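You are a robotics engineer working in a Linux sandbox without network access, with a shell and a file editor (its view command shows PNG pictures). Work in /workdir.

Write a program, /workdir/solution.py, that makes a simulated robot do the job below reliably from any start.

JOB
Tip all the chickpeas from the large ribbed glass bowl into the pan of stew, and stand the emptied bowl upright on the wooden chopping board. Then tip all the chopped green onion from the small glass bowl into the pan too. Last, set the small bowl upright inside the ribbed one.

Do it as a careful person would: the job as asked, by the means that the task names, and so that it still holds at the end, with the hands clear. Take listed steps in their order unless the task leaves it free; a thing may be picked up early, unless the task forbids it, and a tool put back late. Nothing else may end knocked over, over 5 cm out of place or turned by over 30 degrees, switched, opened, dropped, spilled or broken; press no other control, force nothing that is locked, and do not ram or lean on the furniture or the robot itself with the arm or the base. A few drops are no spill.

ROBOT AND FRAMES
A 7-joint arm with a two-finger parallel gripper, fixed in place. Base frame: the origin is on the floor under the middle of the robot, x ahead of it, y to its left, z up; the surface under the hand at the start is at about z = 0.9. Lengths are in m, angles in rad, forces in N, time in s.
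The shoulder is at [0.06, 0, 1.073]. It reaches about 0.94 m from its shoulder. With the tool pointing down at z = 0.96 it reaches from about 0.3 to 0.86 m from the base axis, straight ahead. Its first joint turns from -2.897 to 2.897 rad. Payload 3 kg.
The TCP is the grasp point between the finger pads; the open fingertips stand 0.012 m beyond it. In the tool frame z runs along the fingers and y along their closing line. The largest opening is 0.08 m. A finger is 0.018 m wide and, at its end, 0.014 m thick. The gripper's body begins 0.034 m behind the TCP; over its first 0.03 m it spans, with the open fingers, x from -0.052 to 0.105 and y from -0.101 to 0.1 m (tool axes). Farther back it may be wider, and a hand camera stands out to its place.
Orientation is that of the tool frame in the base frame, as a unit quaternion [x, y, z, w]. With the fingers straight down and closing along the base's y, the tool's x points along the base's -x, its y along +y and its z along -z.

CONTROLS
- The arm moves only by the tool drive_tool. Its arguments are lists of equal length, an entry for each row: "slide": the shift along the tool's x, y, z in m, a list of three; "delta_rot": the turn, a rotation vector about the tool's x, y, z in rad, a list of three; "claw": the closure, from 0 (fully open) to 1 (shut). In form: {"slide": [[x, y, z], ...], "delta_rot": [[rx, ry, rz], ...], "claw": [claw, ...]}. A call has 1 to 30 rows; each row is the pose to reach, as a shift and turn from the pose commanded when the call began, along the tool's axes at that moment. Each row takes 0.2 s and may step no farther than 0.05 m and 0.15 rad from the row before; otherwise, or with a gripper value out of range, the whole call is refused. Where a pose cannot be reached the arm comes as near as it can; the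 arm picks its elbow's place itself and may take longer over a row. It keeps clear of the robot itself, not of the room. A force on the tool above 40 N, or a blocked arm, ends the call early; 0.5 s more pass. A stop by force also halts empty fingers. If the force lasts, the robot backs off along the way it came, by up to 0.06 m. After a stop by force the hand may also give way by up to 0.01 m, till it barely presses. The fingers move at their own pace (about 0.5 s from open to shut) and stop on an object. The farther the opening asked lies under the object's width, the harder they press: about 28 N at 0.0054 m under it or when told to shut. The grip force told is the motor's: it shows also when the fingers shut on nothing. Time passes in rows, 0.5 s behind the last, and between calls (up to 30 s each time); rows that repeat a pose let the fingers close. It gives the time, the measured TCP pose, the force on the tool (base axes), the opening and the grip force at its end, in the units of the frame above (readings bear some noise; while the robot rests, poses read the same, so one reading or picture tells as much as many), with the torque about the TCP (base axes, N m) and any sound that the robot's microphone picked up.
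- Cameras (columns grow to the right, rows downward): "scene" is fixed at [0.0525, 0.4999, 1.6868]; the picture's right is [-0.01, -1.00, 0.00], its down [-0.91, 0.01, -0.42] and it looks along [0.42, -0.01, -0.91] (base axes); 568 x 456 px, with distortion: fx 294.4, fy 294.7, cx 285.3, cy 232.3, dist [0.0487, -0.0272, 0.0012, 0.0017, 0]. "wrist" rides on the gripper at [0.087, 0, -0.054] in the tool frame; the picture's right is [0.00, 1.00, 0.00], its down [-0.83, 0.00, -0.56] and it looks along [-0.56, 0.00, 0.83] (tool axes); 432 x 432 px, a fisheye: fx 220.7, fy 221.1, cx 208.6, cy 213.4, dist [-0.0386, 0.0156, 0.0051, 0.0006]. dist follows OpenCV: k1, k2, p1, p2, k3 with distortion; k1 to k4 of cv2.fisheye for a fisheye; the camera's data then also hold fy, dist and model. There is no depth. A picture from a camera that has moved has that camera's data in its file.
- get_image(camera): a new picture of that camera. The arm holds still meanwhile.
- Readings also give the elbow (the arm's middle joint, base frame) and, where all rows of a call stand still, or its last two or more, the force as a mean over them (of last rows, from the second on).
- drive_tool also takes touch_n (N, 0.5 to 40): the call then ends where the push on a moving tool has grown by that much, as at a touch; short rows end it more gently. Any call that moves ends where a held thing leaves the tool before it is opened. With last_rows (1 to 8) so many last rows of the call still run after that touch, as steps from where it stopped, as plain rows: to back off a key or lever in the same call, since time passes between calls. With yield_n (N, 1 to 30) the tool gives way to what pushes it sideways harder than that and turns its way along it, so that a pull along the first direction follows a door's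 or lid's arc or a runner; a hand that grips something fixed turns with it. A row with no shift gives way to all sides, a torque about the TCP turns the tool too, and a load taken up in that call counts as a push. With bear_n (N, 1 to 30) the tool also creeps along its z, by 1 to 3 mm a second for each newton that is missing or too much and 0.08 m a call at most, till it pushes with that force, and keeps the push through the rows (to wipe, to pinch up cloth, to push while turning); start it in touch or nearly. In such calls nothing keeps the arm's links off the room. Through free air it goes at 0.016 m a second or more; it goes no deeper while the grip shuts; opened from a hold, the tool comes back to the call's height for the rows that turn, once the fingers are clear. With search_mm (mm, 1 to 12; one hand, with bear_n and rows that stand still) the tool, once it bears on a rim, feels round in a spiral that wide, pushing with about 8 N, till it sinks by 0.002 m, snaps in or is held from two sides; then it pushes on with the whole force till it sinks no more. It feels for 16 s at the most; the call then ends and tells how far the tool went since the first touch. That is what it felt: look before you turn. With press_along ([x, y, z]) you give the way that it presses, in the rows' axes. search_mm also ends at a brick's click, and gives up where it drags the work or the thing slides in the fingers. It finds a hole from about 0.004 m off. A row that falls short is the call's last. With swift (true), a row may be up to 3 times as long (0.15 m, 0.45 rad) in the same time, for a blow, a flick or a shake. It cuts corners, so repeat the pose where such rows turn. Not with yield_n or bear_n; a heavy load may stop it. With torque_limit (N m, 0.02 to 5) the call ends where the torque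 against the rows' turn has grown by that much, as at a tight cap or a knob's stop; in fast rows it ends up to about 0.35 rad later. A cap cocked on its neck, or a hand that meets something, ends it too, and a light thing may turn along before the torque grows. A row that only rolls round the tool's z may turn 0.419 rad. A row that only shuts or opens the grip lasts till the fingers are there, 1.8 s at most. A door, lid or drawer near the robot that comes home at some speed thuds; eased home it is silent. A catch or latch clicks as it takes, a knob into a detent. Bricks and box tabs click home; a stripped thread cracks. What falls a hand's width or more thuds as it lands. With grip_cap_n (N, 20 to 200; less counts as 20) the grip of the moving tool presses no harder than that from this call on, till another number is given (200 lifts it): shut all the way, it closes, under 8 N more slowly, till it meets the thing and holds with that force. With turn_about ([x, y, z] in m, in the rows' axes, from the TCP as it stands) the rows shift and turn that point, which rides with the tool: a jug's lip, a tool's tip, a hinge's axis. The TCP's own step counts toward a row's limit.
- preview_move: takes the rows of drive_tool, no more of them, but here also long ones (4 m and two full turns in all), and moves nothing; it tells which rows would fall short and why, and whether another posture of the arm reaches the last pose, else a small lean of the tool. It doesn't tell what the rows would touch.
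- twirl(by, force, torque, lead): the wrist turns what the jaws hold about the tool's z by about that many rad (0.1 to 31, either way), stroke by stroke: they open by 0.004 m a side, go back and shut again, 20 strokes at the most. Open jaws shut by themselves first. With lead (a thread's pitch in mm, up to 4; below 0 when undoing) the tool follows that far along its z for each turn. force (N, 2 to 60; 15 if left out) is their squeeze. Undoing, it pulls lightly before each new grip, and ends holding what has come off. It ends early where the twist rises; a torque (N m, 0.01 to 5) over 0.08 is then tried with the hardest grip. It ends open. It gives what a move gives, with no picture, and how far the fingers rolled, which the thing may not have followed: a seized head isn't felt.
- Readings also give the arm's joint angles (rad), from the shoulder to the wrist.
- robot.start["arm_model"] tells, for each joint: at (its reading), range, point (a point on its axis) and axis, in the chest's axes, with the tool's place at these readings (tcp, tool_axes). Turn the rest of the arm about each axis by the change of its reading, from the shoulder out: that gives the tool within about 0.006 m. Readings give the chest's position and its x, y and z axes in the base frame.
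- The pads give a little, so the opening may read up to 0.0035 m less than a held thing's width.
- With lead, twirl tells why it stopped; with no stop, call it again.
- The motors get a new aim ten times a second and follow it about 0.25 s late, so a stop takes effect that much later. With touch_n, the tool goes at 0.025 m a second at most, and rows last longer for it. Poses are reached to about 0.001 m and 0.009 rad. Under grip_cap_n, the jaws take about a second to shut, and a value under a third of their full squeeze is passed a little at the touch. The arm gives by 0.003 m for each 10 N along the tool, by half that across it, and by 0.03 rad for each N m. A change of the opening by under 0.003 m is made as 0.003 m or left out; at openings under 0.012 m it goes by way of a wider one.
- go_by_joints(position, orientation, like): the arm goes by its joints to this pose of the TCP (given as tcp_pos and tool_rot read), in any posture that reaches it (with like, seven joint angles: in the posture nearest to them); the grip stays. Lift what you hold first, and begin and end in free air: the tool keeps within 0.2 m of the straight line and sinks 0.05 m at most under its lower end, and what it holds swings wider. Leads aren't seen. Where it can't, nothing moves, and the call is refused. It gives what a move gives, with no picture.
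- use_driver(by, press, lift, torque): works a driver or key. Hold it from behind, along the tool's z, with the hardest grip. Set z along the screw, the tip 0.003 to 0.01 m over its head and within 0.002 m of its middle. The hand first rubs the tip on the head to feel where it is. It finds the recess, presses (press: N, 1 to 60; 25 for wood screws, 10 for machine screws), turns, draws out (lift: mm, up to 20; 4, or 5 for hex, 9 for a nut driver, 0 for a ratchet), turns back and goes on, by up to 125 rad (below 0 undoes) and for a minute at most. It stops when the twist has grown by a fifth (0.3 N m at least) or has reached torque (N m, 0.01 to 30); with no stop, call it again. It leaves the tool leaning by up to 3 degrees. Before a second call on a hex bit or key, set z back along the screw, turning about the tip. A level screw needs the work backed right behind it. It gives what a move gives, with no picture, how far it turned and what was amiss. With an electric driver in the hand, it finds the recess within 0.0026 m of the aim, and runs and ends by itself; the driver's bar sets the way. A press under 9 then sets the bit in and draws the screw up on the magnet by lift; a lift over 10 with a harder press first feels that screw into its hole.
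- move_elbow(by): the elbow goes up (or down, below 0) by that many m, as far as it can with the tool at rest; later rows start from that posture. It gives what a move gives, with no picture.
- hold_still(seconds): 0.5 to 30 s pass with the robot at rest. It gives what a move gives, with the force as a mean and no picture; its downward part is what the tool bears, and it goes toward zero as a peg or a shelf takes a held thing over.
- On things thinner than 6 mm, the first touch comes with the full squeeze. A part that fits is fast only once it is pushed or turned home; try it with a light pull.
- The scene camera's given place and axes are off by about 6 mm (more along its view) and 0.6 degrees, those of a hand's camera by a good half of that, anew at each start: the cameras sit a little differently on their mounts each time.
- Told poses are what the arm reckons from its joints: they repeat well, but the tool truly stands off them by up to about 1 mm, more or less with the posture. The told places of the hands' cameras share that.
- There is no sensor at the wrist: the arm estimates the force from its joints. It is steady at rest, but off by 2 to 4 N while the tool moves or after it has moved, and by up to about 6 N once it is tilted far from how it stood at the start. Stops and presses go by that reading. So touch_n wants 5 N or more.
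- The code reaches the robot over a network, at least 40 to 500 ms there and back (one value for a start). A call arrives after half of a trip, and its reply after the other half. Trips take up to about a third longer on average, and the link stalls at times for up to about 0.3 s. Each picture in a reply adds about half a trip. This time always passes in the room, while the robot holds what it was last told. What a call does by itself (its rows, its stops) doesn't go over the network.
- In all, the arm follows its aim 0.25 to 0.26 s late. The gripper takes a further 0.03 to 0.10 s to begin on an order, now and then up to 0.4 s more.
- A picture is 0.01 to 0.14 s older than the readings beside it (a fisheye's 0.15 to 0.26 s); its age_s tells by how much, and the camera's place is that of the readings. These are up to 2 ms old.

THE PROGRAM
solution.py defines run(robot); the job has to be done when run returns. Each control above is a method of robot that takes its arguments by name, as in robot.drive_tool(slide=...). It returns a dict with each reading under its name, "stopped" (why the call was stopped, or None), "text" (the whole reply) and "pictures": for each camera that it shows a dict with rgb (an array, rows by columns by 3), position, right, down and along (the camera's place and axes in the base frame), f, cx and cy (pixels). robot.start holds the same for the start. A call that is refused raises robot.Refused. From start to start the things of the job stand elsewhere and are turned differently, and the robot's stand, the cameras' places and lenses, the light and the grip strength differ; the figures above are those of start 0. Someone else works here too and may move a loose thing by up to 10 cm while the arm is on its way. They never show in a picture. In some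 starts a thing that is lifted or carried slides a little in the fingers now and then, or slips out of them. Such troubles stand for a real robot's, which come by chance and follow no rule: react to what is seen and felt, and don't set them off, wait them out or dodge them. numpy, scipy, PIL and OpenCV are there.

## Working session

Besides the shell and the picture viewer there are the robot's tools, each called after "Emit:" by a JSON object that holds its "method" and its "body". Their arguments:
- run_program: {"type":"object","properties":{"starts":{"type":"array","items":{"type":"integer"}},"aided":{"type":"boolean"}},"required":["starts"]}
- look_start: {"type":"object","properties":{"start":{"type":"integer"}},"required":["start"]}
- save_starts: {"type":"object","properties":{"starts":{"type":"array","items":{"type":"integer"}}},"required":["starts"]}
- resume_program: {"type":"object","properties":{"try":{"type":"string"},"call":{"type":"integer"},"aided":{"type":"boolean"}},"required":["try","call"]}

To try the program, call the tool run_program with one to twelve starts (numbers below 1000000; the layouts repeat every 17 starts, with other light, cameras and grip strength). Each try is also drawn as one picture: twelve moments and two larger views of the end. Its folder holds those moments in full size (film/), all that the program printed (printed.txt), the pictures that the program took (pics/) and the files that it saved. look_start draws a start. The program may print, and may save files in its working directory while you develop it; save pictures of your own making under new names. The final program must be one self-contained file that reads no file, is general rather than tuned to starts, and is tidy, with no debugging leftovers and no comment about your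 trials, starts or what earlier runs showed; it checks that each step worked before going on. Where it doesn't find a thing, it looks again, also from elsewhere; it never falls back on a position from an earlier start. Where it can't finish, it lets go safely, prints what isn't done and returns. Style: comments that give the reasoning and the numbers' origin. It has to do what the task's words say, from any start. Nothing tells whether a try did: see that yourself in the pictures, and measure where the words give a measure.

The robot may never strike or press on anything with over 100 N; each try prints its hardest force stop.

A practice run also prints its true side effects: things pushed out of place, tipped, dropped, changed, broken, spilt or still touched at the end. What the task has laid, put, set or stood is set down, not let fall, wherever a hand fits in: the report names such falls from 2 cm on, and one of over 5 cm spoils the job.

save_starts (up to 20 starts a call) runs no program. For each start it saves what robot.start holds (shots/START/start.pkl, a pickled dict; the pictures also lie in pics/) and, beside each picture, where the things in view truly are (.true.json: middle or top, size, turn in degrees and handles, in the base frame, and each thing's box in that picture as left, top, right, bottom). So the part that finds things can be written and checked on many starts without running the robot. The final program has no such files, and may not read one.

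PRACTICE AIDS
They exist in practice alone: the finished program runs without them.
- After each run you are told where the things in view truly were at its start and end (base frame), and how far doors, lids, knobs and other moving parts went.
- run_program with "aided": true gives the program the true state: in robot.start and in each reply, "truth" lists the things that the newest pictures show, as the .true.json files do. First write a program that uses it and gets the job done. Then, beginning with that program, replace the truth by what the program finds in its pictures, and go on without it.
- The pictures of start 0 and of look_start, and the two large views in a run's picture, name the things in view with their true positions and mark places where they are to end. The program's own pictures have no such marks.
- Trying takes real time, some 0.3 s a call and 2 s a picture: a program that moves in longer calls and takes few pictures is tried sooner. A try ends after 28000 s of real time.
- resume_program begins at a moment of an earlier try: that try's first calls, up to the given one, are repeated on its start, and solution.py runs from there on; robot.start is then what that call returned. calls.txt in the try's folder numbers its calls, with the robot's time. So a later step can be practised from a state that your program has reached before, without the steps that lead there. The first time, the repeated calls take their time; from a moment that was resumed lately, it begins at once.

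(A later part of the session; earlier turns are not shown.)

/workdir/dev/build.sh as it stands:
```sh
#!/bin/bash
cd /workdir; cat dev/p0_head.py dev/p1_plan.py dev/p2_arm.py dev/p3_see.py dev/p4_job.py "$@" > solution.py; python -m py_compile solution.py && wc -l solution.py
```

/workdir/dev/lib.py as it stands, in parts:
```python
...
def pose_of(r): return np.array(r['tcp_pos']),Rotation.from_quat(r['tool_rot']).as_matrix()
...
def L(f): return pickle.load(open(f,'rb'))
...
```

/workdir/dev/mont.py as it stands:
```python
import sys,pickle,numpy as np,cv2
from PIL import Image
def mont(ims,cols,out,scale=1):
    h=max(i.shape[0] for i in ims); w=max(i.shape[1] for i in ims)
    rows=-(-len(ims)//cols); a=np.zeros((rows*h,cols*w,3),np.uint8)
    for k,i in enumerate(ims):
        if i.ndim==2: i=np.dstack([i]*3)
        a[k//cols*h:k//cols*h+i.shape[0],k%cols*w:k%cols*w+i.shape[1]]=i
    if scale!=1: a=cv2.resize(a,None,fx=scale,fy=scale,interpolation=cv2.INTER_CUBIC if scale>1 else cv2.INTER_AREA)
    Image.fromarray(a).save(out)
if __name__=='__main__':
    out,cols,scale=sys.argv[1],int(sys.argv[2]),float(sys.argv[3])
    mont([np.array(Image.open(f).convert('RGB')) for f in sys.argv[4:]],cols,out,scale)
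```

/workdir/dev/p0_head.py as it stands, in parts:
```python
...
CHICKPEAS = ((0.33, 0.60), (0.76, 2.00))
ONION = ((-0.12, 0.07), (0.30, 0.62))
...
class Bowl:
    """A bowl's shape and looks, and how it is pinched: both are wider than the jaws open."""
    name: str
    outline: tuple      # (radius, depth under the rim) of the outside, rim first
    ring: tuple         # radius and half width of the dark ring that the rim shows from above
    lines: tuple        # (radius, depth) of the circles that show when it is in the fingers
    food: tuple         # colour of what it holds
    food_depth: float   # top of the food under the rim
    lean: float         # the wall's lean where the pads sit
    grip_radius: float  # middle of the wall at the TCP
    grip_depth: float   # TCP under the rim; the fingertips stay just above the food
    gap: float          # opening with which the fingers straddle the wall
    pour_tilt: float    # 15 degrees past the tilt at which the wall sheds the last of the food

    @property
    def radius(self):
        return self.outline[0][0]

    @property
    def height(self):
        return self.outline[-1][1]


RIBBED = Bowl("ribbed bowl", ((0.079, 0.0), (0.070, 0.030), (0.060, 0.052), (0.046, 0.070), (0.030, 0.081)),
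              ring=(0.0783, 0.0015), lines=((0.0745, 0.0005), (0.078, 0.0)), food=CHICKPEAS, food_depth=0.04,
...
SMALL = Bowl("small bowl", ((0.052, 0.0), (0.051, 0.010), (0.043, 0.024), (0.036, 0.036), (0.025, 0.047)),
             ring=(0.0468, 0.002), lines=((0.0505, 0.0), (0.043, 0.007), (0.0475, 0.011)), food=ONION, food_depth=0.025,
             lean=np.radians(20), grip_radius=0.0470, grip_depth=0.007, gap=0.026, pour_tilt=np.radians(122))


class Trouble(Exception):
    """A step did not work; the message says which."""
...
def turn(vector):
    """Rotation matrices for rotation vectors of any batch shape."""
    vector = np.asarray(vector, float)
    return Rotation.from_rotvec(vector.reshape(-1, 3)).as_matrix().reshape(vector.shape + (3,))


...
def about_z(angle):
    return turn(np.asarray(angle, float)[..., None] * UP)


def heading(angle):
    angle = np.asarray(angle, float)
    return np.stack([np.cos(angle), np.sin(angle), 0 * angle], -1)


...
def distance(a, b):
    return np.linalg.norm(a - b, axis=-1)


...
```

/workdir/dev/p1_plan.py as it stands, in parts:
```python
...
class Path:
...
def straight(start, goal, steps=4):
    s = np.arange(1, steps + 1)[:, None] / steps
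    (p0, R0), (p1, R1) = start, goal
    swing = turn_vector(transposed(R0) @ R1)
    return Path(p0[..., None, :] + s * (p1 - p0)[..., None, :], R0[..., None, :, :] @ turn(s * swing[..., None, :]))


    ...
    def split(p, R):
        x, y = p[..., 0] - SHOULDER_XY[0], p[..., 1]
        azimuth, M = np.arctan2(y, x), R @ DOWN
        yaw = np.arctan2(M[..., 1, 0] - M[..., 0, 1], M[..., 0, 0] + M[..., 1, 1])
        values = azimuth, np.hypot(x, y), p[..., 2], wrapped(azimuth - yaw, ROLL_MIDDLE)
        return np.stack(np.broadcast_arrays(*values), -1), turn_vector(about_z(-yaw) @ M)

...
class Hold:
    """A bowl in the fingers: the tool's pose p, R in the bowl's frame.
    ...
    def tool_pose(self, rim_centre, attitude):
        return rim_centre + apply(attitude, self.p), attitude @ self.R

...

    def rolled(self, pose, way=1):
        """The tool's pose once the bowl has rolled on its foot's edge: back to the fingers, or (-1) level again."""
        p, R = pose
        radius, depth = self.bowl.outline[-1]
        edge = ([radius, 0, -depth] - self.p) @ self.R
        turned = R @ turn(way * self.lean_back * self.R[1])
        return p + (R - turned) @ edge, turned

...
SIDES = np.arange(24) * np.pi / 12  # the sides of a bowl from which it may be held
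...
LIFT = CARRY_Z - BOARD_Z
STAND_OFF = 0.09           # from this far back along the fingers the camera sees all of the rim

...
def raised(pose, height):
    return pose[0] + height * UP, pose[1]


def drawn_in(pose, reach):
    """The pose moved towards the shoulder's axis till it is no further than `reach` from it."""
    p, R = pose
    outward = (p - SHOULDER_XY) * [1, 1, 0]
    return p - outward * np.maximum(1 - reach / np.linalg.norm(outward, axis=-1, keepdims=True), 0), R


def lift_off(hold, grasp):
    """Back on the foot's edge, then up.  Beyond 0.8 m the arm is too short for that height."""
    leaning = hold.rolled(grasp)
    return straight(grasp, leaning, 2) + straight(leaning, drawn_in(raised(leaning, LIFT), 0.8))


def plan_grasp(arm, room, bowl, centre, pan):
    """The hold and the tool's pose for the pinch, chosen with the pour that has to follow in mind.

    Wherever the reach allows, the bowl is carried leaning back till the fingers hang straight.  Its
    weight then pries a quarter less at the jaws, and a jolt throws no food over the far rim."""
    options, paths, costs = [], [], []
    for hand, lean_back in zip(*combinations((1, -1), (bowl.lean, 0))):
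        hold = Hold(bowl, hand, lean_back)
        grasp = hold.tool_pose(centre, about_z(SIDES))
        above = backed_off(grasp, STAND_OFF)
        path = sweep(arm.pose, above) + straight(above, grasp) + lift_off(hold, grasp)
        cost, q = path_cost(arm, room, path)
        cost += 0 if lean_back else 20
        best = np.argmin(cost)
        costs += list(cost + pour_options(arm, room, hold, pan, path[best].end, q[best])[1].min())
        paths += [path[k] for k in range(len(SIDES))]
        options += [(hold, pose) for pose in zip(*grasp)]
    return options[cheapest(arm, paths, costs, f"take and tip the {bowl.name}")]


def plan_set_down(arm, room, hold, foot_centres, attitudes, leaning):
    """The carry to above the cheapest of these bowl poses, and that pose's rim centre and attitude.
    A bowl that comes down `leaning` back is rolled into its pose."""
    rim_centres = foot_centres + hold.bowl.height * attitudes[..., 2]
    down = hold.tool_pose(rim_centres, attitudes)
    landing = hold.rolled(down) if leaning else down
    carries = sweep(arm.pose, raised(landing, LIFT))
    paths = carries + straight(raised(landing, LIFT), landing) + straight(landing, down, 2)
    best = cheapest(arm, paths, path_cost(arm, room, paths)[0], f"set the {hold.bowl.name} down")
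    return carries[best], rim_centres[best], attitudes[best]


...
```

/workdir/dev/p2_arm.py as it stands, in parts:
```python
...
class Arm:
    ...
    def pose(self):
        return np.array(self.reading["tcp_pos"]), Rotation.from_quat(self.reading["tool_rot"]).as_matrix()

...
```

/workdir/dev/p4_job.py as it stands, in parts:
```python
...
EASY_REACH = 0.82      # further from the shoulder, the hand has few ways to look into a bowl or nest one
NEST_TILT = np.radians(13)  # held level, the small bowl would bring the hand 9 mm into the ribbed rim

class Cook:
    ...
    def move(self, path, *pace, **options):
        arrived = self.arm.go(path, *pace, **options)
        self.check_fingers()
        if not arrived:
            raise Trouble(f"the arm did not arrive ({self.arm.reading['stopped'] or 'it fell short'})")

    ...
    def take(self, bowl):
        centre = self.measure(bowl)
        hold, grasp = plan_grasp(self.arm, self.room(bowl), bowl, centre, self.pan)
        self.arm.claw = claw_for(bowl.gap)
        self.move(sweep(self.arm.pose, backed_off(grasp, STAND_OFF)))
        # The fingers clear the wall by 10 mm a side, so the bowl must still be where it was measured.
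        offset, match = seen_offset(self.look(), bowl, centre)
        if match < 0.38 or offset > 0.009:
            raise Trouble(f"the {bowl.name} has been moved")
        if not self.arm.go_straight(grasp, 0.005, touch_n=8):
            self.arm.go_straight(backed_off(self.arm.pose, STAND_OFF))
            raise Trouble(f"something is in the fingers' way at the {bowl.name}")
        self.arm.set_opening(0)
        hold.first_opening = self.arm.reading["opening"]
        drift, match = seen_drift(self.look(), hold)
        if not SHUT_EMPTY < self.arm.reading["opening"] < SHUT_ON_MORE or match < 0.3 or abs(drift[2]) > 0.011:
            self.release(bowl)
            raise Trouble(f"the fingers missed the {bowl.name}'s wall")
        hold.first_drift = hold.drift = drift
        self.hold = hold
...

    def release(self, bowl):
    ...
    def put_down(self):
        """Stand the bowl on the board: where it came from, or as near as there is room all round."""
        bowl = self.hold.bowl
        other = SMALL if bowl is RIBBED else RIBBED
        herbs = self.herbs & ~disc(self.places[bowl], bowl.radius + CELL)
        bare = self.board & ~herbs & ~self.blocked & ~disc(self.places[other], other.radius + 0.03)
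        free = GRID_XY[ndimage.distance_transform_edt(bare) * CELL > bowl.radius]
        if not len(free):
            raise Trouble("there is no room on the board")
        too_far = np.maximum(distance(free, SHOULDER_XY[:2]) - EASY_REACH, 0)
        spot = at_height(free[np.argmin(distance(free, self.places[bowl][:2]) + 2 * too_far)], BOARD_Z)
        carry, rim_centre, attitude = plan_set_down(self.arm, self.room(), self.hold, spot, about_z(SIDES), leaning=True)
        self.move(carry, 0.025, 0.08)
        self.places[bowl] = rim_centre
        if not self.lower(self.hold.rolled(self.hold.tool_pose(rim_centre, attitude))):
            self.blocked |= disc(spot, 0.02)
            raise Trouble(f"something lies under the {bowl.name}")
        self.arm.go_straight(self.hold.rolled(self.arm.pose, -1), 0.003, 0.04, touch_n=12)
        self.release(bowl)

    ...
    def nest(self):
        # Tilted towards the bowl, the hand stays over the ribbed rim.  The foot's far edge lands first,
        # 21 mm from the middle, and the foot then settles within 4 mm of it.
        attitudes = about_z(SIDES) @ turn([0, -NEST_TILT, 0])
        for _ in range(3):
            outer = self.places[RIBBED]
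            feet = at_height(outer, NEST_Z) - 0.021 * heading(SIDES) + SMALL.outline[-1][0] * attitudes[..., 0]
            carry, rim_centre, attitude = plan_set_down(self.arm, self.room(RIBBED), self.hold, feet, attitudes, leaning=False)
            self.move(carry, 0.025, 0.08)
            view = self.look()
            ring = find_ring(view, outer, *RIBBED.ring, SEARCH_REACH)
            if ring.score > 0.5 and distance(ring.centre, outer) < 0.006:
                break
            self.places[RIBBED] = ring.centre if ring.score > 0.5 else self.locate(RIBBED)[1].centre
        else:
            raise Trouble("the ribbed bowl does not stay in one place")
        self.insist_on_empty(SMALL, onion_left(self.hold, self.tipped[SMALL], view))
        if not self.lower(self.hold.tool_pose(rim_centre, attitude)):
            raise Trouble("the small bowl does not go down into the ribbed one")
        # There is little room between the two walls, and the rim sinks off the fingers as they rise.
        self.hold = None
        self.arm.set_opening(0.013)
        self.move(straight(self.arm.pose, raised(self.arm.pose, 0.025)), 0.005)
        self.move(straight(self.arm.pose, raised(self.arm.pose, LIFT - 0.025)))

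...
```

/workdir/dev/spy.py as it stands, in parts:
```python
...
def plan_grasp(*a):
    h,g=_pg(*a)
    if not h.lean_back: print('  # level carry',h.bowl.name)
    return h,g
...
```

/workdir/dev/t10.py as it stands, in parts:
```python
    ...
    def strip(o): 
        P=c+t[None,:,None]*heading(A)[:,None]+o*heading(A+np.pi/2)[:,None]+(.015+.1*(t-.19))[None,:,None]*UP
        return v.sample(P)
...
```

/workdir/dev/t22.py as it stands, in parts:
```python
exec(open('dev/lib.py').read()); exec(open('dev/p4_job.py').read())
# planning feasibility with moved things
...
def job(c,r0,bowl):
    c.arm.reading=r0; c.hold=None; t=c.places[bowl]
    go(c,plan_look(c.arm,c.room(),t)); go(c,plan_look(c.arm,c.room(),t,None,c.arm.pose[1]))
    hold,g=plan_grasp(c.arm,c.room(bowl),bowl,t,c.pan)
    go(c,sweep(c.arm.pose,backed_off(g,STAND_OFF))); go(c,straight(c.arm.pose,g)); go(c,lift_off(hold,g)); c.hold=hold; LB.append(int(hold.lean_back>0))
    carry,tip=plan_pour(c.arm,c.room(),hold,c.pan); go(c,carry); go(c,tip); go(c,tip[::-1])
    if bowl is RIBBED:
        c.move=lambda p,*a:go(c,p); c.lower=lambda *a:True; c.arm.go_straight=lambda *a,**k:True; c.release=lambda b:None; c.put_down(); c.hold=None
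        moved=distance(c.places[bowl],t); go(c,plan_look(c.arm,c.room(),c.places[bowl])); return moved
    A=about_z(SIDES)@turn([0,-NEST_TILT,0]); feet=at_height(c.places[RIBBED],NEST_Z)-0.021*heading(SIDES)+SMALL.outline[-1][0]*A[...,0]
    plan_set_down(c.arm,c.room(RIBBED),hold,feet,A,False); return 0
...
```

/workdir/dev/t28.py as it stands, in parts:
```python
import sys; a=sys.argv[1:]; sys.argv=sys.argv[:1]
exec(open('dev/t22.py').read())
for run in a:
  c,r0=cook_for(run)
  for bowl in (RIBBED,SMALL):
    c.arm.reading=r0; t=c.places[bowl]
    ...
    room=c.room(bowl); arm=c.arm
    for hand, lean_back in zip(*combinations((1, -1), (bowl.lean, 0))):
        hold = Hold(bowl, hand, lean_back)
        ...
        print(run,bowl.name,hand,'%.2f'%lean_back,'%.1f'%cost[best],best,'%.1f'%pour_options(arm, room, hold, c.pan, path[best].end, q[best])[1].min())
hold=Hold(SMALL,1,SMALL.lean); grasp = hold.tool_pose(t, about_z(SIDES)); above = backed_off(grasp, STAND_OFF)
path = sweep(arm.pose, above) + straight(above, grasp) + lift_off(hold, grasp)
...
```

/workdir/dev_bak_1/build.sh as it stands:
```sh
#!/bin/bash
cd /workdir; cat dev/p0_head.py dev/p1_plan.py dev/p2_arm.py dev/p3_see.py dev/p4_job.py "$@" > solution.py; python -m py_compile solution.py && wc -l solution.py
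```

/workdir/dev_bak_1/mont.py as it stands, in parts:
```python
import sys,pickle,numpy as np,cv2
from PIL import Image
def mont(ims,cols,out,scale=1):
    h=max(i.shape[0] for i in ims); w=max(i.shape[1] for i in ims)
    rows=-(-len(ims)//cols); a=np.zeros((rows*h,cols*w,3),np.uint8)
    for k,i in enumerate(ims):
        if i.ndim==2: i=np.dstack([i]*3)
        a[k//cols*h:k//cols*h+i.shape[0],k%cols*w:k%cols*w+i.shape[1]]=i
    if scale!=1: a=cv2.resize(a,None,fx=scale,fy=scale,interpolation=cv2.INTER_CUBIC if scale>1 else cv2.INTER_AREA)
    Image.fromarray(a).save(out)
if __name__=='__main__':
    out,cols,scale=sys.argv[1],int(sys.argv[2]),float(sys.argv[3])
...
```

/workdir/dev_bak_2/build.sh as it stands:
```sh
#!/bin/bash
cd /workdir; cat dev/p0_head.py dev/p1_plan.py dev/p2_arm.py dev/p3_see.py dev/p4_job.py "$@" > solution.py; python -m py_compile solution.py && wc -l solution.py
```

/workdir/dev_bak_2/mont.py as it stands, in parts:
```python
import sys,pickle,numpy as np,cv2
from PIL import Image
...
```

View /tmp/a.png

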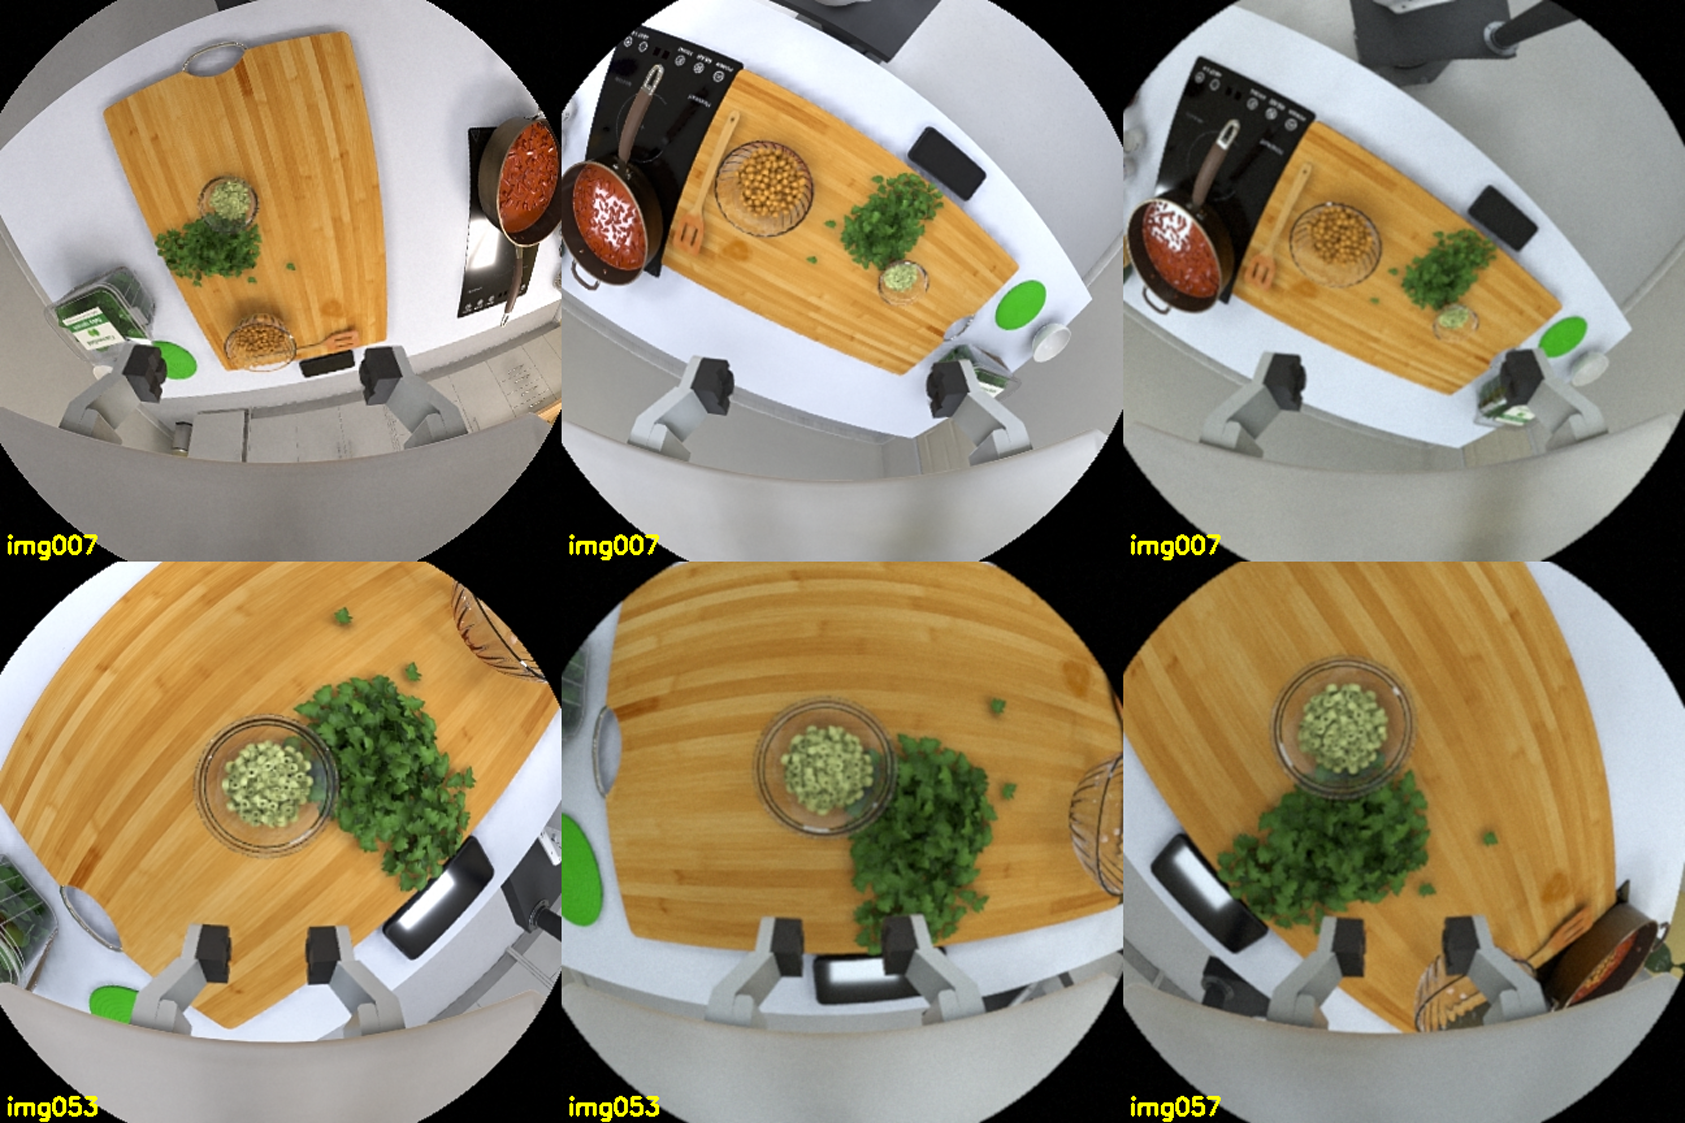

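```bash
cd /workdir; python - <<'E'
def sub(f,a,b):
    s=open(f).read(); assert s.count(a)==1,(f,a,s.count(a)); open(f,'w').write(s.replace(a,b))
f='dev/p0_head.py'
sub(f,'''    pour_tilt: float ''','''    lean_back: float    # carried with the far rim raised by this much, so that a jolt throws no food over it
    pour_tilt: float ''')
sub(f,'''RIBBED = Bowl("ribbed bowl", ((0.079, 0.0), (0.070, 0.030), (0.060, 0.052), (0.046, 0.070), (0.030, 0.081)),
              ring=(0.0783, 0.0015), lines=((0.0745, 0.0005), (0.078, 0.0)), food=CHICKPEAS, food_depth=0.04,
              lean=np.radians(19), grip_radius=0.0698, grip_depth=0.025, gap=0.030, pour_tilt=np.radians(116))
SMALL = Bowl("small bowl", ((0.052, 0.0), (0.051, 0.010), (0.043, 0.024), (0.036, 0.036), (0.025, 0.047)),
             ring=(0.0468, 0.002), lines=((0.0505, 0.0), (0.043, 0.007), (0.0475, 0.011)), food=ONION, food_depth=0.025,
             lean=np.radians(20), grip_radius=0.0470, grip_depth=0.007, gap=0.026, pour_tilt=np.radians(122))
''','''RIBBED = Bowl("ribbed bowl", ((0.079, 0.0), (0.070, 0.030), (0.060, 0.052), (0.046, 0.070), (0.030, 0.081)),
              ring=(0.0783, 0.0015), lines=((0.0745, 0.0005), (0.078, 0.0)), food=CHICKPEAS, food_depth=0.04,
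              lean=np.radians(19), grip_radius=0.0698, grip_depth=0.025, gap=0.030,
              lean_back=0.0, pour_tilt=np.radians(116))
SMALL = Bowl("small bowl", ((0.052, 0.0), (0.051, 0.010), (0.043, 0.024), (0.036, 0.036), (0.025, 0.047)),
             ring=(0.0468, 0.002), lines=((0.0505, 0.0), (0.043, 0.007), (0.0475, 0.011)), food=ONION, food_depth=0.025,
             lean=np.radians(20), grip_radius=0.0470, grip_depth=0.007, gap=0.026,
             lean_back=np.radians(20), pour_tilt=np.radians(122))
''')
f='dev/p1_plan.py'
sub(f,'''    def rolled(self, pose, way=1):
        """The tool's pose once the bowl has rolled on its foot's edge: back to the fingers, or (-1) level again."""
''','''    def rolled(self, pose, share=1.0):
        """The tool's pose once the bowl has rolled on its foot's edge by this share of its lean back."""
''')
sub(f,"turn(way * self","turn(share * self")
sub(f,'''    """Back on the foot's edge, then up.  Beyond 0.8 m the arm is too short for that height."""
    leaning = hold.rolled(grasp)
    return straight(grasp, leaning, 2) + straight(leaning, drawn_in(raised(leaning, LIFT), 0.8))
''','''    """Back on the foot's edge, then up; the rest of the lean comes as the hand gains room for it."""
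    standing, leaning = hold.rolled(grasp, ON_BOARD), hold.rolled(grasp)
    clear, lifted = raised(leaning, 0.02), drawn_in(raised(leaning, LIFT), 0.8)  # the arm's reach at that height
    return straight(grasp, standing, 2) + straight(standing, clear, 2) + straight(clear, lifted)
''')
sub(f,'''STAND_OFF = 0.09 ''','''ON_BOARD = 0.6             # this share of the lean back leaves 0.01 m between the hand and the board
STAND_OFF = 0.09 ''')
sub(f,'''    """The hold and the tool's pose for the pinch, chosen with the pour that has to follow in mind.

    Wherever the reach allows, the bowl is carried leaning back till the fingers hang straight.  Its
    weight then pries a quarter less at the jaws, and a jolt throws no food over the far rim."""
''','''    """The hold and the tool's pose for the pinch, chosen with the pour that has to follow in mind.
    The bowl goes without its lean back only where there is no good way with it."""
''')
sub(f,"(bowl.lean, 0))):","np.unique([0, bowl.lean_back]))):")
sub(f,"cost += 0 if lean_back else 20","cost += 20 * (lean_back < bowl.lean_back)")
sub(f,"landing = hold.rolled(down) if leaning else down","landing = hold.rolled(down, leaning)")
sub(f,"A bowl that comes down `leaning` back is rolled into its pose.","It lands with the share `leaning` of its lean back, and is rolled into that pose.")
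f='dev/p4_job.py'
sub(f,"about_z(SIDES), leaning=True)","about_z(SIDES), ON_BOARD)")
sub(f,"self.hold.tool_pose(rim_centre, attitude))):\n            self.blocked","self.hold.tool_pose(rim_centre, attitude), ON_BOARD)):\n            self.blocked")
sub(f,"self.hold.rolled(self.arm.pose, -1)","self.hold.rolled(self.arm.pose, -ON_BOARD)")
sub(f,"feet, attitudes, leaning=False)","feet, attitudes, leaning=0)")
sub('dev/spy.py',"if not h.lean_back:","if h.lean_back<h.bowl.lean_back:")
sub('dev/t22.py',"LB.append(int(hold.lean_back>0))","LB.extend([int(hold.lean_back>0)] if bowl is SMALL else [])")
sub('dev/t28.py',"(bowl.lean, 0)","np.unique([0,bowl.lean_back])")
s=open('dev/t28.py').read(); s=s[:s.index("hold=Hold(SMALL,1,SMALL.lean)")]; s=s.replace("(RIBBED,SMALL)","(SMALL,)"); open('dev/t28.py','w').write(s)
E
ls shots; ls -d runs/01[34]*; python dev/t28.py 013_start0 014_start7 013_start2 014_start11 014_start12 014_start14 014_start15 014_start16
```

```text
0
1
10
11
12
13
14
15
16
17
18
19
2
20
21
22
23
24
25
26
27
28
29
3
30
31
32
33
34
35
36
4
5
6
7
8
9
runs/013_start0
runs/013_start11
runs/013_start2
runs/013_start7
runs/014_start11
runs/014_start12
runs/014_start14
runs/014_start15
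runs/014_start16
runs/014_start18
runs/014_start19
runs/014_start21
runs/014_start22
runs/014_start24
runs/014_start25
runs/014_start7
013_start0 small bowl 1 0.00 0.6 19 3.7
013_start0 small bowl 1 0.35 3.0 18 4.3
013_start0 small bowl -1 0.00 0.3 8 7.3
013_start0 small bowl -1 0.35 2.7 8 15.1
014_start7 small bowl 1 0.00 0.6 9 4.5
014_start7 small bowl 1 0.35 3.0 9 5.9
014_start7 small bowl -1 0.00 0.4 7 4.7
014_start7 small bowl -1 0.35 2.8 22 4.9
013_start2 small bowl 1 0.00 0.6 5 2.7
013_start2 small bowl 1 0.35 3.0 5 3.8
013_start2 small bowl -1 0.00 0.4 2 4.1
013_start2 small bowl -1 0.35 2.8 4 5.1
014_start11 small bowl 1 0.00 0.5 23 4.9
014_start11 small bowl 1 0.35 3.0 23 6.1
014_start11 small bowl -1 0.00 0.3 12 26.1
014_start11 small bowl -1 0.35 2.8 13 26.6
014_start12 small bowl 1 0.00 1012.7 15 5.1
014_start12 small bowl 1 0.35 1015.2 15 6.6
014_start12 small bowl -1 0.00 0.4 22 5.5
014_start12 small bowl -1 0.35 2.8 23 8.3
014_start14 small bowl 1 0.00 0.5 23 4.5
014_start14 small bowl 1 0.35 3.0 23 6.4
014_start14 small bowl -1 0.00 0.4 12 22.0
014_start14 small bowl -1 0.35 2.8 13 22.5
014_start15 small bowl 1 0.00 0.6 22 5.4
014_start15 small bowl 1 0.35 3.3 23 7.1
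014_start15 small bowl -1 0.00 2.2 13 1021.9
014_start15 small bowl -1 0.35 6.0 14 1026.3
014_start16 small bowl 1 0.00 0.5 23 4.2
014_start16 small bowl 1 0.35 3.0 23 6.2
014_start16 small bowl -1 0.00 1.5 14 20.8
014_start16 small bowl -1 0.35 5.8 14 21.3
```

```bash
cd /workdir; dev/build.sh dev/spy.py
```

```text
1223 solution.py
```

Emit:
{"method": "run_program", "body": {"starts": [39,20,31,45,46,47], "aided": true}}

```text
start 39: the program ran to its end; ended at 205 s after 97 calls; force stops 0; side effects: none; picture: runs/042_start39/film.png
truly, at the start (base frame, m): ribbed glass bowl middle [0.832, -0.239, 0.963], turned 9.0 degrees; saute pan middle [0.679, 0.445, 0.966], turned -11.0 degrees; bamboo chopping board middle [0.61, -0.158, 0.911], turned -1.0 degrees; small glass bowl middle [0.516, -0.201, 0.946], turned -1.0 degrees
truly, at the end (base frame, m): ribbed glass bowl middle [0.829, -0.242, 0.963], turned 10.0 degrees; saute pan middle [0.679, 0.445, 0.966], turned -11.0 degrees; bamboo chopping board middle [0.61, -0.158, 0.911], turned -1.0 degrees; small glass bowl middle [0.822, -0.24, 0.952], turned 135.0 degrees; chickpea bowl top [0.829, -0.242, 0.928], turned 10.0 degrees
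truly, parts that move: pepper mill head turns from 0 (shut) to 360 (open) degrees: -0 at the start, -0 to -0 on the way, -0 at the end
  # stew share 0.43 [0.61 0.46]
  # stew share 0.38 [0.59 0.46]
  # 75 151.9 SLID small  [-0.  0.  9.] tilt 44 z 1.032 open 0.0031
  # 79 167.9 SLID small  [2. 0. 5.] tilt 3 z 1.06 open 0.0028

start 20: the program ran to its end; ended at 217 s after 97 calls; force stops 0; side effects: none; picture: runs/042_start20/film.png
truly, at the start (base frame, m): ribbed glass bowl middle [0.281, 0.567, 0.963], turned -35.0 degrees; saute pan middle [0.612, 0.478, 0.966], turned -146.0 degrees; bamboo chopping board middle [0.179, 0.78, 0.911], turned -45.0 degrees; small glass bowl middle [0.082, 0.815, 0.946], turned -45.0 degrees; chickpea bowl top [0.281, 0.567, 0.928], turned -35.0 degrees; pepper mill head middle [0.711, 0.114, 1.177], turned to -0.0 degrees (shut 0.0, open 360.0); balsamic vinegar bottle stopper middle [0.863, 0.261, 1.193], turned -45.0 degrees; olive oil bottle stopper middle [0.876, 0.17, 1.193], turned -45.0 degrees; pepper mill middle [0.711, 0.114, 1.025], turned -45.0 degrees; lid middle [0.714, 0.231, 0.986], turned -165.0 degrees; plus key middle [0.498, 0.184, 0.904], slid to -0.0 (shut 0.0, open 0.002); minus key middle [0.467, 0.215, 0.904], slid to -0.0 (shut 0.0, open 0.002)
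truly, at the end (base frame, m): ribbed glass bowl middle [0.278, 0.57, 0.963], turned -125.0 degrees; saute pan middle [0.612, 0.478, 0.966], turned -147.0 degrees; bamboo chopping board middle [0.179, 0.78, 0.911], turned -45.0 degrees; small glass bowl middle [0.277, 0.566, 0.952], turned -100.0 degrees; chickpea bowl top [0.278, 0.57, 0.928], turned -125.0 degrees
truly, parts that move: pepper mill head turns from 0 (shut) to 360 (open) degrees: -0 at the start, -0 to -0 on the way, -0 at the end; plus key slides from 0 (shut) to 2 (open) mm: -0 at the start, -0 to -0 on the way, -0 at the end; minus key slides from 0 (shut) to 2 (open) mm: -0 at the start, -0 to -0 on the way, -0 at the end; hob power key slides from 0 (shut) to 2 (open) mm: -0 at the start, -0 to -0 on the way, -0 at the end; rear zone key slides from 0 (shut) to 2 (open) mm: -0 at the start, -0 to -0 on the way, -0 at the end; front zone key slides from 0 (shut) to 2 (open) mm: -0 at the start, -0 to -0 on the way, -0 at the end
  # stew share 0.61 [0.68 0.52]
  # stew share 0.37 [0.69 0.52]
  # 80 180.6 SLID small  [ 0. -1.  6.] tilt 0 z 1.068 open 0.0032
  # 84 187.8 SLID small  [ 0. -0.  8.] tilt 14 z 1.076 open 0.0028

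start 31: the program ran to its end; ended at 210 s after 96 calls; force stops 0; side effects: none; picture: runs/042_start31/film.png
truly, at the start (base frame, m): ribbed glass bowl middle [0.281, 0.496, 0.963], turned -35.0 degrees; saute pan middle [0.612, 0.407, 0.966], turned -146.0 degrees; bamboo chopping board middle [0.179, 0.71, 0.911], turned -45.0 degrees; small glass bowl middle [0.082, 0.744, 0.946], turned -45.0 degrees; chickpea bowl top [0.281, 0.496, 0.928], turned -35.0 degrees; phone middle [-0.042, 0.535, 0.905], turned -43.0 degrees
truly, at the end (base frame, m): ribbed glass bowl middle [0.279, 0.499, 0.963], turned -50.0 degrees; saute pan middle [0.612, 0.407, 0.966], turned -147.0 degrees; bamboo chopping board middle [0.179, 0.71, 0.911], turned -45.0 degrees; small glass bowl middle [0.28, 0.493, 0.952], turned -135.0 degrees; chickpea bowl top [0.279, 0.499, 0.928], turned -50.0 degrees
truly, parts that move: pepper mill head turns from 0 (shut) to 360 (open) degrees: -0 at the start, -0 to -0 on the way, -0 at the end; hob power key slides from 0 (shut) to 2 (open) mm: -0 at the start, -0 to -0 on the way, -0 at the end; rear zone key slides from 0 (shut) to 2 (open) mm: -0 at the start, -0 to -0 on the way, -0 at the end; front zone key slides from 0 (shut) to 2 (open) mm: -0 at the start, -0 to -0 on the way, -0 at the end; minus key slides from 0 (shut) to 2 (open) mm: -0 at the start, -0 to -0 on the way, -0 at the end; plus key slides from 0 (shut) to 2 (open) mm: -0 at the start, -0 to -0 on the way, -0 at the end
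  # stew share 0.59 [0.68 0.45]
  # stew share 0.27 [0.68 0.45]
  # 86 190.8 SLID small  [ 0. -0.  7.] tilt 14 z 0.963 open 0.0031

start 45: the program ran to its end; ended at 291 s after 135 calls; force stops 0; side effects: none; picture: runs/042_start45/film.png
truly, at the start (base frame, m): ribbed glass bowl middle [0.281, 0.496, 0.963], turned -35.0 degrees; saute pan middle [0.612, 0.407, 0.966], turned -146.0 degrees; bamboo chopping board middle [0.179, 0.71, 0.911], turned -45.0 degrees; small glass bowl middle [0.082, 0.744, 0.946], turned -45.0 degrees; chickpea bowl top [0.281, 0.496, 0.928], turned -35.0 degrees; slotted wooden spatula middle [0.41, 0.473, 0.929], turned 48.0 degrees; hob power key middle [0.331, 0.28, 0.904], slid to -0.0 (shut 0.0, open 0.002)
truly, at the end (base frame, m): ribbed glass bowl middle [0.28, 0.498, 0.963], turned -50.0 degrees; saute pan middle [0.612, 0.407, 0.966], turned -147.0 degrees; bamboo chopping board middle [0.179, 0.71, 0.911], turned -45.0 degrees; small glass bowl middle [0.28, 0.497, 0.952], turned -105.0 degrees; chickpea bowl top [0.28, 0.498, 0.928], turned -50.0 degrees
truly, parts that move: hob power key slides from 0 (shut) to 2 (open) mm: -0 at the start, -0 to -0 on the way, -0 at the end; pepper mill head turns from 0 (shut) to 360 (open) degrees: -0 at the start, -0 to -0 on the way, -0 at the end; rear zone key slides from 0 (shut) to 2 (open) mm: -0 at the start, -0 to -0 on the way, -0 at the end; front zone key slides from 0 (shut) to 2 (open) mm: -0 at the start, -0 to -0 on the way, -0 at the end; minus key slides from 0 (shut) to 2 (open) mm: -0 at the start, -0 to -0 on the way, -0 at the end; plus key slides from 0 (shut) to 2 (open) mm: -0 at the start, -0 to -0 on the way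, -0 at the end
  # stew share 0.56 [0.68 0.45]
  # 72 151.0 SLID small  [-1.  0. 14.] tilt 19 z 1.07 open 0.0032
  # stew share 0.21 [0.68 0.45]
  # 76 159.6 SLID small  [0. 3. 6.] tilt 8 z 1.07 open 0.0028
Trying again: the small bowl slides in the fingers.
  # stew share 0.43 [0.68 0.46]

start 46: the program ran to its end; ended at 186 s after 96 calls; force stops 0; side effects: none; picture: runs/042_start46/film.png
truly, at the start (base frame, m): ribbed glass bowl middle [0.352, 0.496, 0.963], turned -35.0 degrees; saute pan middle [0.682, 0.407, 0.966], turned -146.0 degrees; bamboo chopping board middle [0.25, 0.71, 0.911], turned -45.0 degrees; small glass bowl middle [0.153, 0.744, 0.946], turned -45.0 degrees; chickpea bowl top [0.352, 0.496, 0.928], turned -35.0 degrees; phone middle [0.028, 0.535, 0.905], turned -43.0 degrees
truly, at the end (base frame, m): ribbed glass bowl middle [0.346, 0.494, 0.963], turned 14.0 degrees; saute pan middle [0.682, 0.407, 0.966], turned -147.0 degrees; bamboo chopping board middle [0.25, 0.71, 0.911], turned -45.0 degrees; small glass bowl middle [0.345, 0.491, 0.952], turned 27.0 degrees; chickpea bowl top [0.346, 0.494, 0.928], turned 14.0 degrees
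truly, parts that move: hob power key slides from 0 (shut) to 2 (open) mm: -0 at the start, -0 to -0 on the way, -0 at the end; rear zone key slides from 0 (shut) to 2 (open) mm: -0 at the start, -0 to -0 on the way, -0 at the end; front zone key slides from 0 (shut) to 2 (open) mm: -0 at the start, -0 to -0 on the way, -0 at the end; minus key slides from 0 (shut) to 2 (open) mm: -0 at the start, -0 to -0 on the way, -0 at the end; plus key slides from 0 (shut) to 2 (open) mm: -0 at the start, -0 to -0 on the way, -0 at the end; pepper mill head turns from 0 (shut) to 360 (open) degrees: -0 at the start, -0 to -0 on the way, -0 at the end
  # stew share 0.26 [0.75 0.44]
  # first drift small bowl [-1.  0.  8.] 0.56
  # stew share 0.20 [0.75 0.45]

start 47: the program ran to its end; ended at 196 s after 95 calls; force stops 0; side effects: none; picture: runs/042_start47/film.png
truly, at the start (base frame, m): ribbed glass bowl middle [0.317, 0.532, 0.963], turned -35.0 degrees; saute pan middle [0.647, 0.442, 0.966], turned -146.0 degrees; bamboo chopping board middle [0.214, 0.745, 0.911], turned -45.0 degrees; small glass bowl middle [0.117, 0.779, 0.946], turned -45.0 degrees; chickpea bowl top [0.317, 0.532, 0.928], turned -35.0 degrees; phone middle [-0.007, 0.57, 0.905], turned -43.0 degrees
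truly, at the end (base frame, m): ribbed glass bowl middle [0.319, 0.531, 0.963], turned -15.0 degrees; saute pan middle [0.647, 0.442, 0.966], turned -147.0 degrees; bamboo chopping board middle [0.214, 0.745, 0.911], turned -45.0 degrees; small glass bowl middle [0.316, 0.53, 0.952], turned -131.0 degrees; chickpea bowl top [0.319, 0.531, 0.928], turned -15.0 degrees
truly, parts that move: pepper mill head turns from 0 (shut) to 360 (open) degrees: -0 at the start, -0 to -0 on the way, -0 at the end; hob power key slides from 0 (shut) to 2 (open) mm: -0 at the start, -0 to -0 on the way, -0 at the end; rear zone key slides from 0 (shut) to 2 (open) mm: -0 at the start, -0 to -0 on the way, -0 at the end; front zone key slides from 0 (shut) to 2 (open) mm: -0 at the start, -0 to -0 on the way, -0 at the end; minus key slides from 0 (shut) to 2 (open) mm: -0 at the start, -0 to -0 on the way, -0 at the end; plus key slides from 0 (shut) to 2 (open) mm: -0 at the start, -0 to -0 on the way, -0 at the end
  # stew share 0.28 [0.72 0.47]
  # stew share 0.30 [0.72 0.48]
  # 74 146.7 SLID small  [-2. -1.  6.] tilt 43 z 1.033 open 0.0033
  # 78 162.8 SLID small  [-3.  1.  8.] tilt 5 z 1.06 open 0.003
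```

```bash
cd /workdir; cat > dev/t29.py <<'E'
exec(open('dev/lib.py').read())
for run in sorted(sum([glob.glob('runs/'+a) for a in sys.argv[1:]],[])):
    log=L(run+'/log.pkl'); out=[]; st=0
    for i,(n,name,r) in enumerate(log):
        if 'finger_force' not in r or 'truth' not in r: continue
        held=r['finger_force']>10 and r['opening']>.001
        if not held: st=0; continue
        p,R=pose_of(r)
        T=[x for x in r['truth'] if 'glass bowl' in x['name']]
        if st==0:
            if not T: continue
            x=min(T,key=lambda x:distance(np.array(x['centre']),p)); nm=x['name']; st=1; l0=(np.array(x['centre'])-p)@R; t0=r['time_s']
            out.append('\n   %s F%.0f z0 %.0f:'%(nm[0],r['finger_force'],l0[2]*1e3)); continue
        T=[x for x in T if x['name']==nm]
        if T and name=='drive_tool':
            dl=((np.array(T[0]['centre'])-p)@R-l0)*1e3
            out.append('%.0fs:%.0f'%(r['time_s']-t0,dl[2]))
    print(run[5:],' '.join(out))
E
python dev/t29.py '042*' '033*' '025*'
```

```text
025_start19 
   r F20 z0 36: 8s:3 12s:2 21s:3 22s:4 27s:1 33s:-1 36s:-1 42s:0 51s:1 52s:0 58s:1 61s:0 
   s F20 z0 31: 8s:1 12s:1 21s:1 22s:0 28s:1 34s:-1 37s:-1 44s:0 52s:1 53s:1 62s:1 65s:0
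025_start35 
   r F20 z0 36: 8s:3 12s:3 21s:4 21s:4 26s:1 33s:-0 35s:-1 42s:1 50s:0 56s:1 60s:1 
   s F20 z0 32: 8s:1 12s:1 21s:1 22s:1 27s:1 34s:0 37s:-0 44s:1 52s:0 60s:1 63s:1
025_start37 
   r F36 z0 36: 9s:0 13s:1 21s:0 27s:0 34s:-0 36s:1 44s:0 51s:1 57s:1 60s:1 
   s F36 z0 31: 9s:1 13s:-0 23s:-0 24s:0 30s:-0 37s:1 40s:1 48s:0 55s:1 62s:0 69s:1 74s:0
025_start38 
   r F21 z0 36: 9s:1 13s:2 22s:2 29s:4 34s:1 41s:-1 44s:-1 51s:1 59s:1 65s:1 68s:1 
   s F21 z0 32: 9s:-0 13s:0 23s:1 24s:0 30s:-0 36s:-1 40s:-1 46s:0 54s:0 62s:1 66s:0
025_start39 
   r F43 z0 36: 8s:-0 12s:0 20s:-0 25s:0 31s:-0 34s:-0 40s:0 48s:-0 54s:0 57s:0 
   s F43 z0 32: 8s:6 12s:6 15s:6 20s:6 24s:5 
   s F43 z0 31: 8s:0 12s:0 21s:0 23s:0 28s:1 34s:1 37s:1 44s:2 52s:2 54s:3 62s:2 65s:2
025_start40 
   r F28 z0 36: 8s:1 12s:1 22s:0 29s:1 30s:1 35s:0 42s:-0 45s:-1 51s:1 58s:0 64s:-0 67s:0 
   s F28 z0 32: 8s:1 12s:1 22s:1 23s:1 28s:1 35s:0 38s:0 45s:1 52s:1 60s:1 63s:1
033_start33 
   r F21 z0 37: 8s:3 14s:3 21s:8 26s:2 33s:2 36s:1 42s:2 50s:3 56s:3 59s:2 62s:2 
   s F21 z0 32: 8s:-0 12s:1 21s:10 22s:10 30s:15 31s:15 37s:15 40s:13 41s:13 
   s F21 z0 32: 8s:0 12s:0 21s:0 22s:1 27s:0 33s:-0 36s:0 43s:-0 49s:-0 57s:0 60s:0
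033_start39 
   r F43 z0 36: 8s:0 12s:1 20s:0 25s:1 32s:-1 34s:-1 41s:-0 49s:1 54s:0 58s:0 59s:0 
   s F43 z0 32: 8s:-0 12s:0 20s:-0 21s:0 26s:0 33s:0 35s:1 42s:0 50s:1 52s:1 60s:1 62s:1
033_start41 
   r F41 z0 37: 9s:1 14s:1 23s:1 29s:2 36s:1 39s:1 46s:2 54s:2 60s:2 63s:2 66s:2 
   s F41 z0 32: 9s:1 13s:0 22s:1 24s:0 29s:1 36s:1 39s:1 46s:1 54s:1 62s:1 65s:1
033_start42 
   r F28 z0 37: 9s:1 14s:1 22s:2 28s:0 35s:-0 38s:-0 45s:0 53s:-0 59s:0 62s:-1 65s:0 
   s F28 z0 32: 9s:1 13s:-0 22s:1 23s:0 29s:1 36s:1 39s:-0 46s:0 53s:1 61s:0 65s:0
033_start43 
   r F21 z0 37: 8s:3 13s:3 20s:4 26s:1 33s:-1 35s:-0 42s:0 49s:0 54s:0 57s:0 60s:-0 
   s F21 z0 32: 8s:1 12s:1 20s:1 22s:1 26s:1 33s:1 36s:0 43s:0 49s:1 56s:1 60s:1
033_start44 
   r F40 z0 37: 8s:0 13s:1 20s:0 26s:1 33s:-0 35s:-1 42s:0 48s:0 54s:-0 57s:-0 60s:-1 
   s F40 z0 31: 8s:1 12s:0 21s:1 22s:1 26s:1 33s:0 36s:0 42s:1 48s:1 56s:1 59s:0
042_start20 
   r F38 z0 37: 9s:1 13s:-0 22s:1 28s:-0 35s:-1 38s:-0 44s:-0 52s:0 58s:-0 61s:0 62s:0 
   s F38 z0 32: 9s:1 14s:1 23s:0 30s:1 36s:1 39s:2 46s:6 54s:15 62s:15 66s:12
042_start31 
   r F41 z0 36: 8s:0 12s:0 19s:-0 24s:-0 30s:-0 33s:-1 40s:-0 46s:-0 52s:0 55s:0 56s:0 
   s F41 z0 33: 8s:1 13s:1 22s:1 28s:0 34s:-0 37s:-0 44s:0 50s:3 58s:7 61s:8
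042_start39 
   r F43 z0 35: 8s:1 12s:1 20s:0 24s:1 31s:0 33s:-0 40s:0 48s:-0 53s:0 57s:1 58s:1 
   s F43 z0 32: 8s:1 12s:0 21s:4 23s:4 29s:9 36s:9 38s:10 45s:14 53s:15 55s:15 62s:15 66s:14
042_start45 
   r F39 z0 36: 8s:-0 12s:0 19s:0 24s:0 30s:0 33s:0 40s:1 46s:0 51s:0 54s:0 56s:0 
   s F39 z0 31: 8s:-0 13s:0 22s:14 30s:19 36s:20 39s:19 41s:17 
   s F39 z0 31: 8s:0 13s:0 22s:0 28s:1 35s:1 38s:1 44s:1 51s:1 59s:1 62s:1
042_start46 
   r F32 z0 37: 8s:1 11s:2 18s:1 22s:1 28s:1 31s:1 37s:1 43s:1 49s:1 52s:1 53s:1 
   s F32 z0 32: 8s:1 12s:0 21s:-0 22s:-0 27s:-0 34s:0 37s:0 43s:-1 49s:1 56s:0 59s:1
042_start47 
   r F27 z0 37: 8s:1 12s:1 18s:2 23s:1 30s:-0 32s:-0 38s:1 44s:1 50s:2 54s:2 55s:2 
   s F28 z0 32: 8s:1 13s:-0 21s:1 27s:6 33s:7 36s:7 43s:14 49s:14 57s:14 61s:13
```

```bash
cd /workdir; python dev/t29.py '013*' '014*' '015*' '022*' | python -c "
import sys,re
n={'r':0,'s':0}
for l in sys.stdin:
    if not l.startswith('  '): run=l.strip(); continue
    v=[int(x) for x in re.findall(r's:(-?\d+)',l)]; b=l.split()[0]; n[b]+=1
    if v and max(v)>=5: print(run,l.rstrip())
print(n)"
```

```text
013_start2    s F43 z0 31: 4s:1 12s:1 13s:1 18s:2 25s:6 27s:7 34s:7 42s:19 43s:19
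014_start19    r F20 z0 45: 4s:8 7s:7 13s:8 17s:4
014_start19    r F20 z0 45: 4s:6 7s:5 13s:6 17s:1
014_start19    r F20 z0 44: 4s:7 7s:6 13s:7 17s:3
014_start19    r F20 z0 45: 4s:7 13s:7 14s:7 19s:1 25s:1 28s:0 34s:2 43s:2 44s:1 49s:1 53s:1
014_start21    s F22 z0 31: 4s:17 7s:17 13s:17 17s:15
014_start25    r F30 z0 46: 4s:2 14s:2 20s:3 22s:3 27s:4 33s:3 36s:3 42s:3 49s:8 55s:8 58s:7 62s:8 64s:7 70s:8 72s:7 75s:7 79s:11 81s:10 87s:11 89s:11 92s:10 96s:10 98s:10 104s:11 107s:12 109s:11 113s:12 115s:12 121s:12 123s:11 127s:11 131s:12 134s:12 140s:12 142s:12
015_start20    r F38 z0 45: 5s:1 14s:7 21s:7 27s:7 30s:7
015_start20    s F38 z0 32: 5s:10 12s:10 18s:9 22s:9
015_start26    r F25 z0 45: 4s:3 11s:6 15s:5 21s:4 27s:5 33s:5 39s:5 42s:4
015_start26    s F25 z0 32: 4s:-0 13s:7 14s:6 19s:7 25s:8 31s:13 37s:14 45s:14 51s:14 54s:13
022_start31    r F41 z0 45: 8s:8 12s:8 19s:8 24s:8 31s:7 34s:7 40s:8 46s:8 52s:8 55s:8
022_start31    s F41 z0 33: 8s:1 12s:0 21s:1 22s:6 31s:10 32s:10 38s:10 41s:10
022_start31    s F41 z0 33: 8s:0 12s:0 22s:6 22s:5 28s:6 35s:5 38s:5 44s:5 51s:10 59s:10 63s:9
022_start33    r F21 z0 45: 8s:3 12s:3 19s:6 26s:6 32s:5 36s:1
022_start33    s F21 z0 31: 8s:6 12s:6 21s:16 29s:16 35s:17 38s:14
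022_start33    s F21 z0 32: 8s:1 12s:0 21s:1 22s:1 27s:1 34s:1 37s:1 44s:1 50s:5 58s:5 62s:5
022_start34    r F36 z0 45: 8s:8 12s:8 20s:8 24s:8 31s:8 33s:8 40s:8 47s:8 52s:8 58s:7
022_start34    s F36 z0 32: 8s:3 12s:3 19s:3 23s:3 30s:3 31s:2 36s:3 44s:17 51s:17 57s:17 60s:15
022_start35    r F20 z0 45: 8s:28 12s:29
022_start36    s F32 z0 32: 8s:1 12s:1 21s:0 22s:1 28s:2 34s:2 37s:0 44s:1 52s:6 58s:7 63s:6 67s:7 76s:7 78s:6
{'r': 39, 's': 34}
```

```bash
cd /workdir; python - <<'E'
def sub(f,a,b):
    s=open(f).read(); assert s.count(a)==1,(f,a,s.count(a)); open(f,'w').write(s.replace(a,b))
sub('dev/p0_head.py',"grip_radius=0.0470, grip_depth=0.007","grip_radius=0.0455, grip_depth=0.011")
f='dev/p1_plan.py'
sub(f,"ON_BOARD = 0.6 ","ON_BOARD = 0.5 ")
sub(f,"raised(leaning, 0.02), drawn","raised(leaning, 0.025), drawn")
f='dev/p4_job.py'
sub(f,"NEST_TILT = np.radians(13)  # held level, the small bowl would bring the hand 9 mm into the ribbed rim","NEST_TILT = np.radians(15)  # held level, the small bowl would bring the hand 13 mm into the ribbed rim")
sub(f,"# 21 mm from the middle, and the foot then settles within 4 mm of it.","# 20 mm from the middle, and the foot then settles within 5 mm of it.")
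sub(f,"- 0.021 * heading(SIDES)","- 0.02 * heading(SIDES)")
sub(f,'''        self.move(lift_off(hold, self.arm.pose), 0.003, 0.04)  # gently: it is full and hangs by one wall
''','''        lift = lift_off(hold, self.arm.pose)
        self.move(lift[:4], 0.004, 0.05)  # gently, while one wall takes up the whole weight
        self.move(lift[4:], 0.012)
''')
sub('dev/t22.py',"-0.021*","-0.02*")
E
dev/build.sh dev/spy.py; (timeout 550 python dev/t22.py 013_start0 014_start12 013_start2 > /tmp/t22a.txt 2>&1 &); timeout 550 python dev/t22.py 014_start15 014_start7 014_start16; cat /tmp/t22a.txt
```

```text
1225 solution.py
014_start15 16 ['putdown shift 0.004'] 1111111111111011
014_start7 15 ['putdown shift 0.002'] 111111111111111
014_start16 14 ['putdown shift 0.004'] 11111111111111
013_start0 15 ['putdown shift 0.004'] 111111111111111
014_start12 15 ['putdown shift 0.004'] 111001111111111
```

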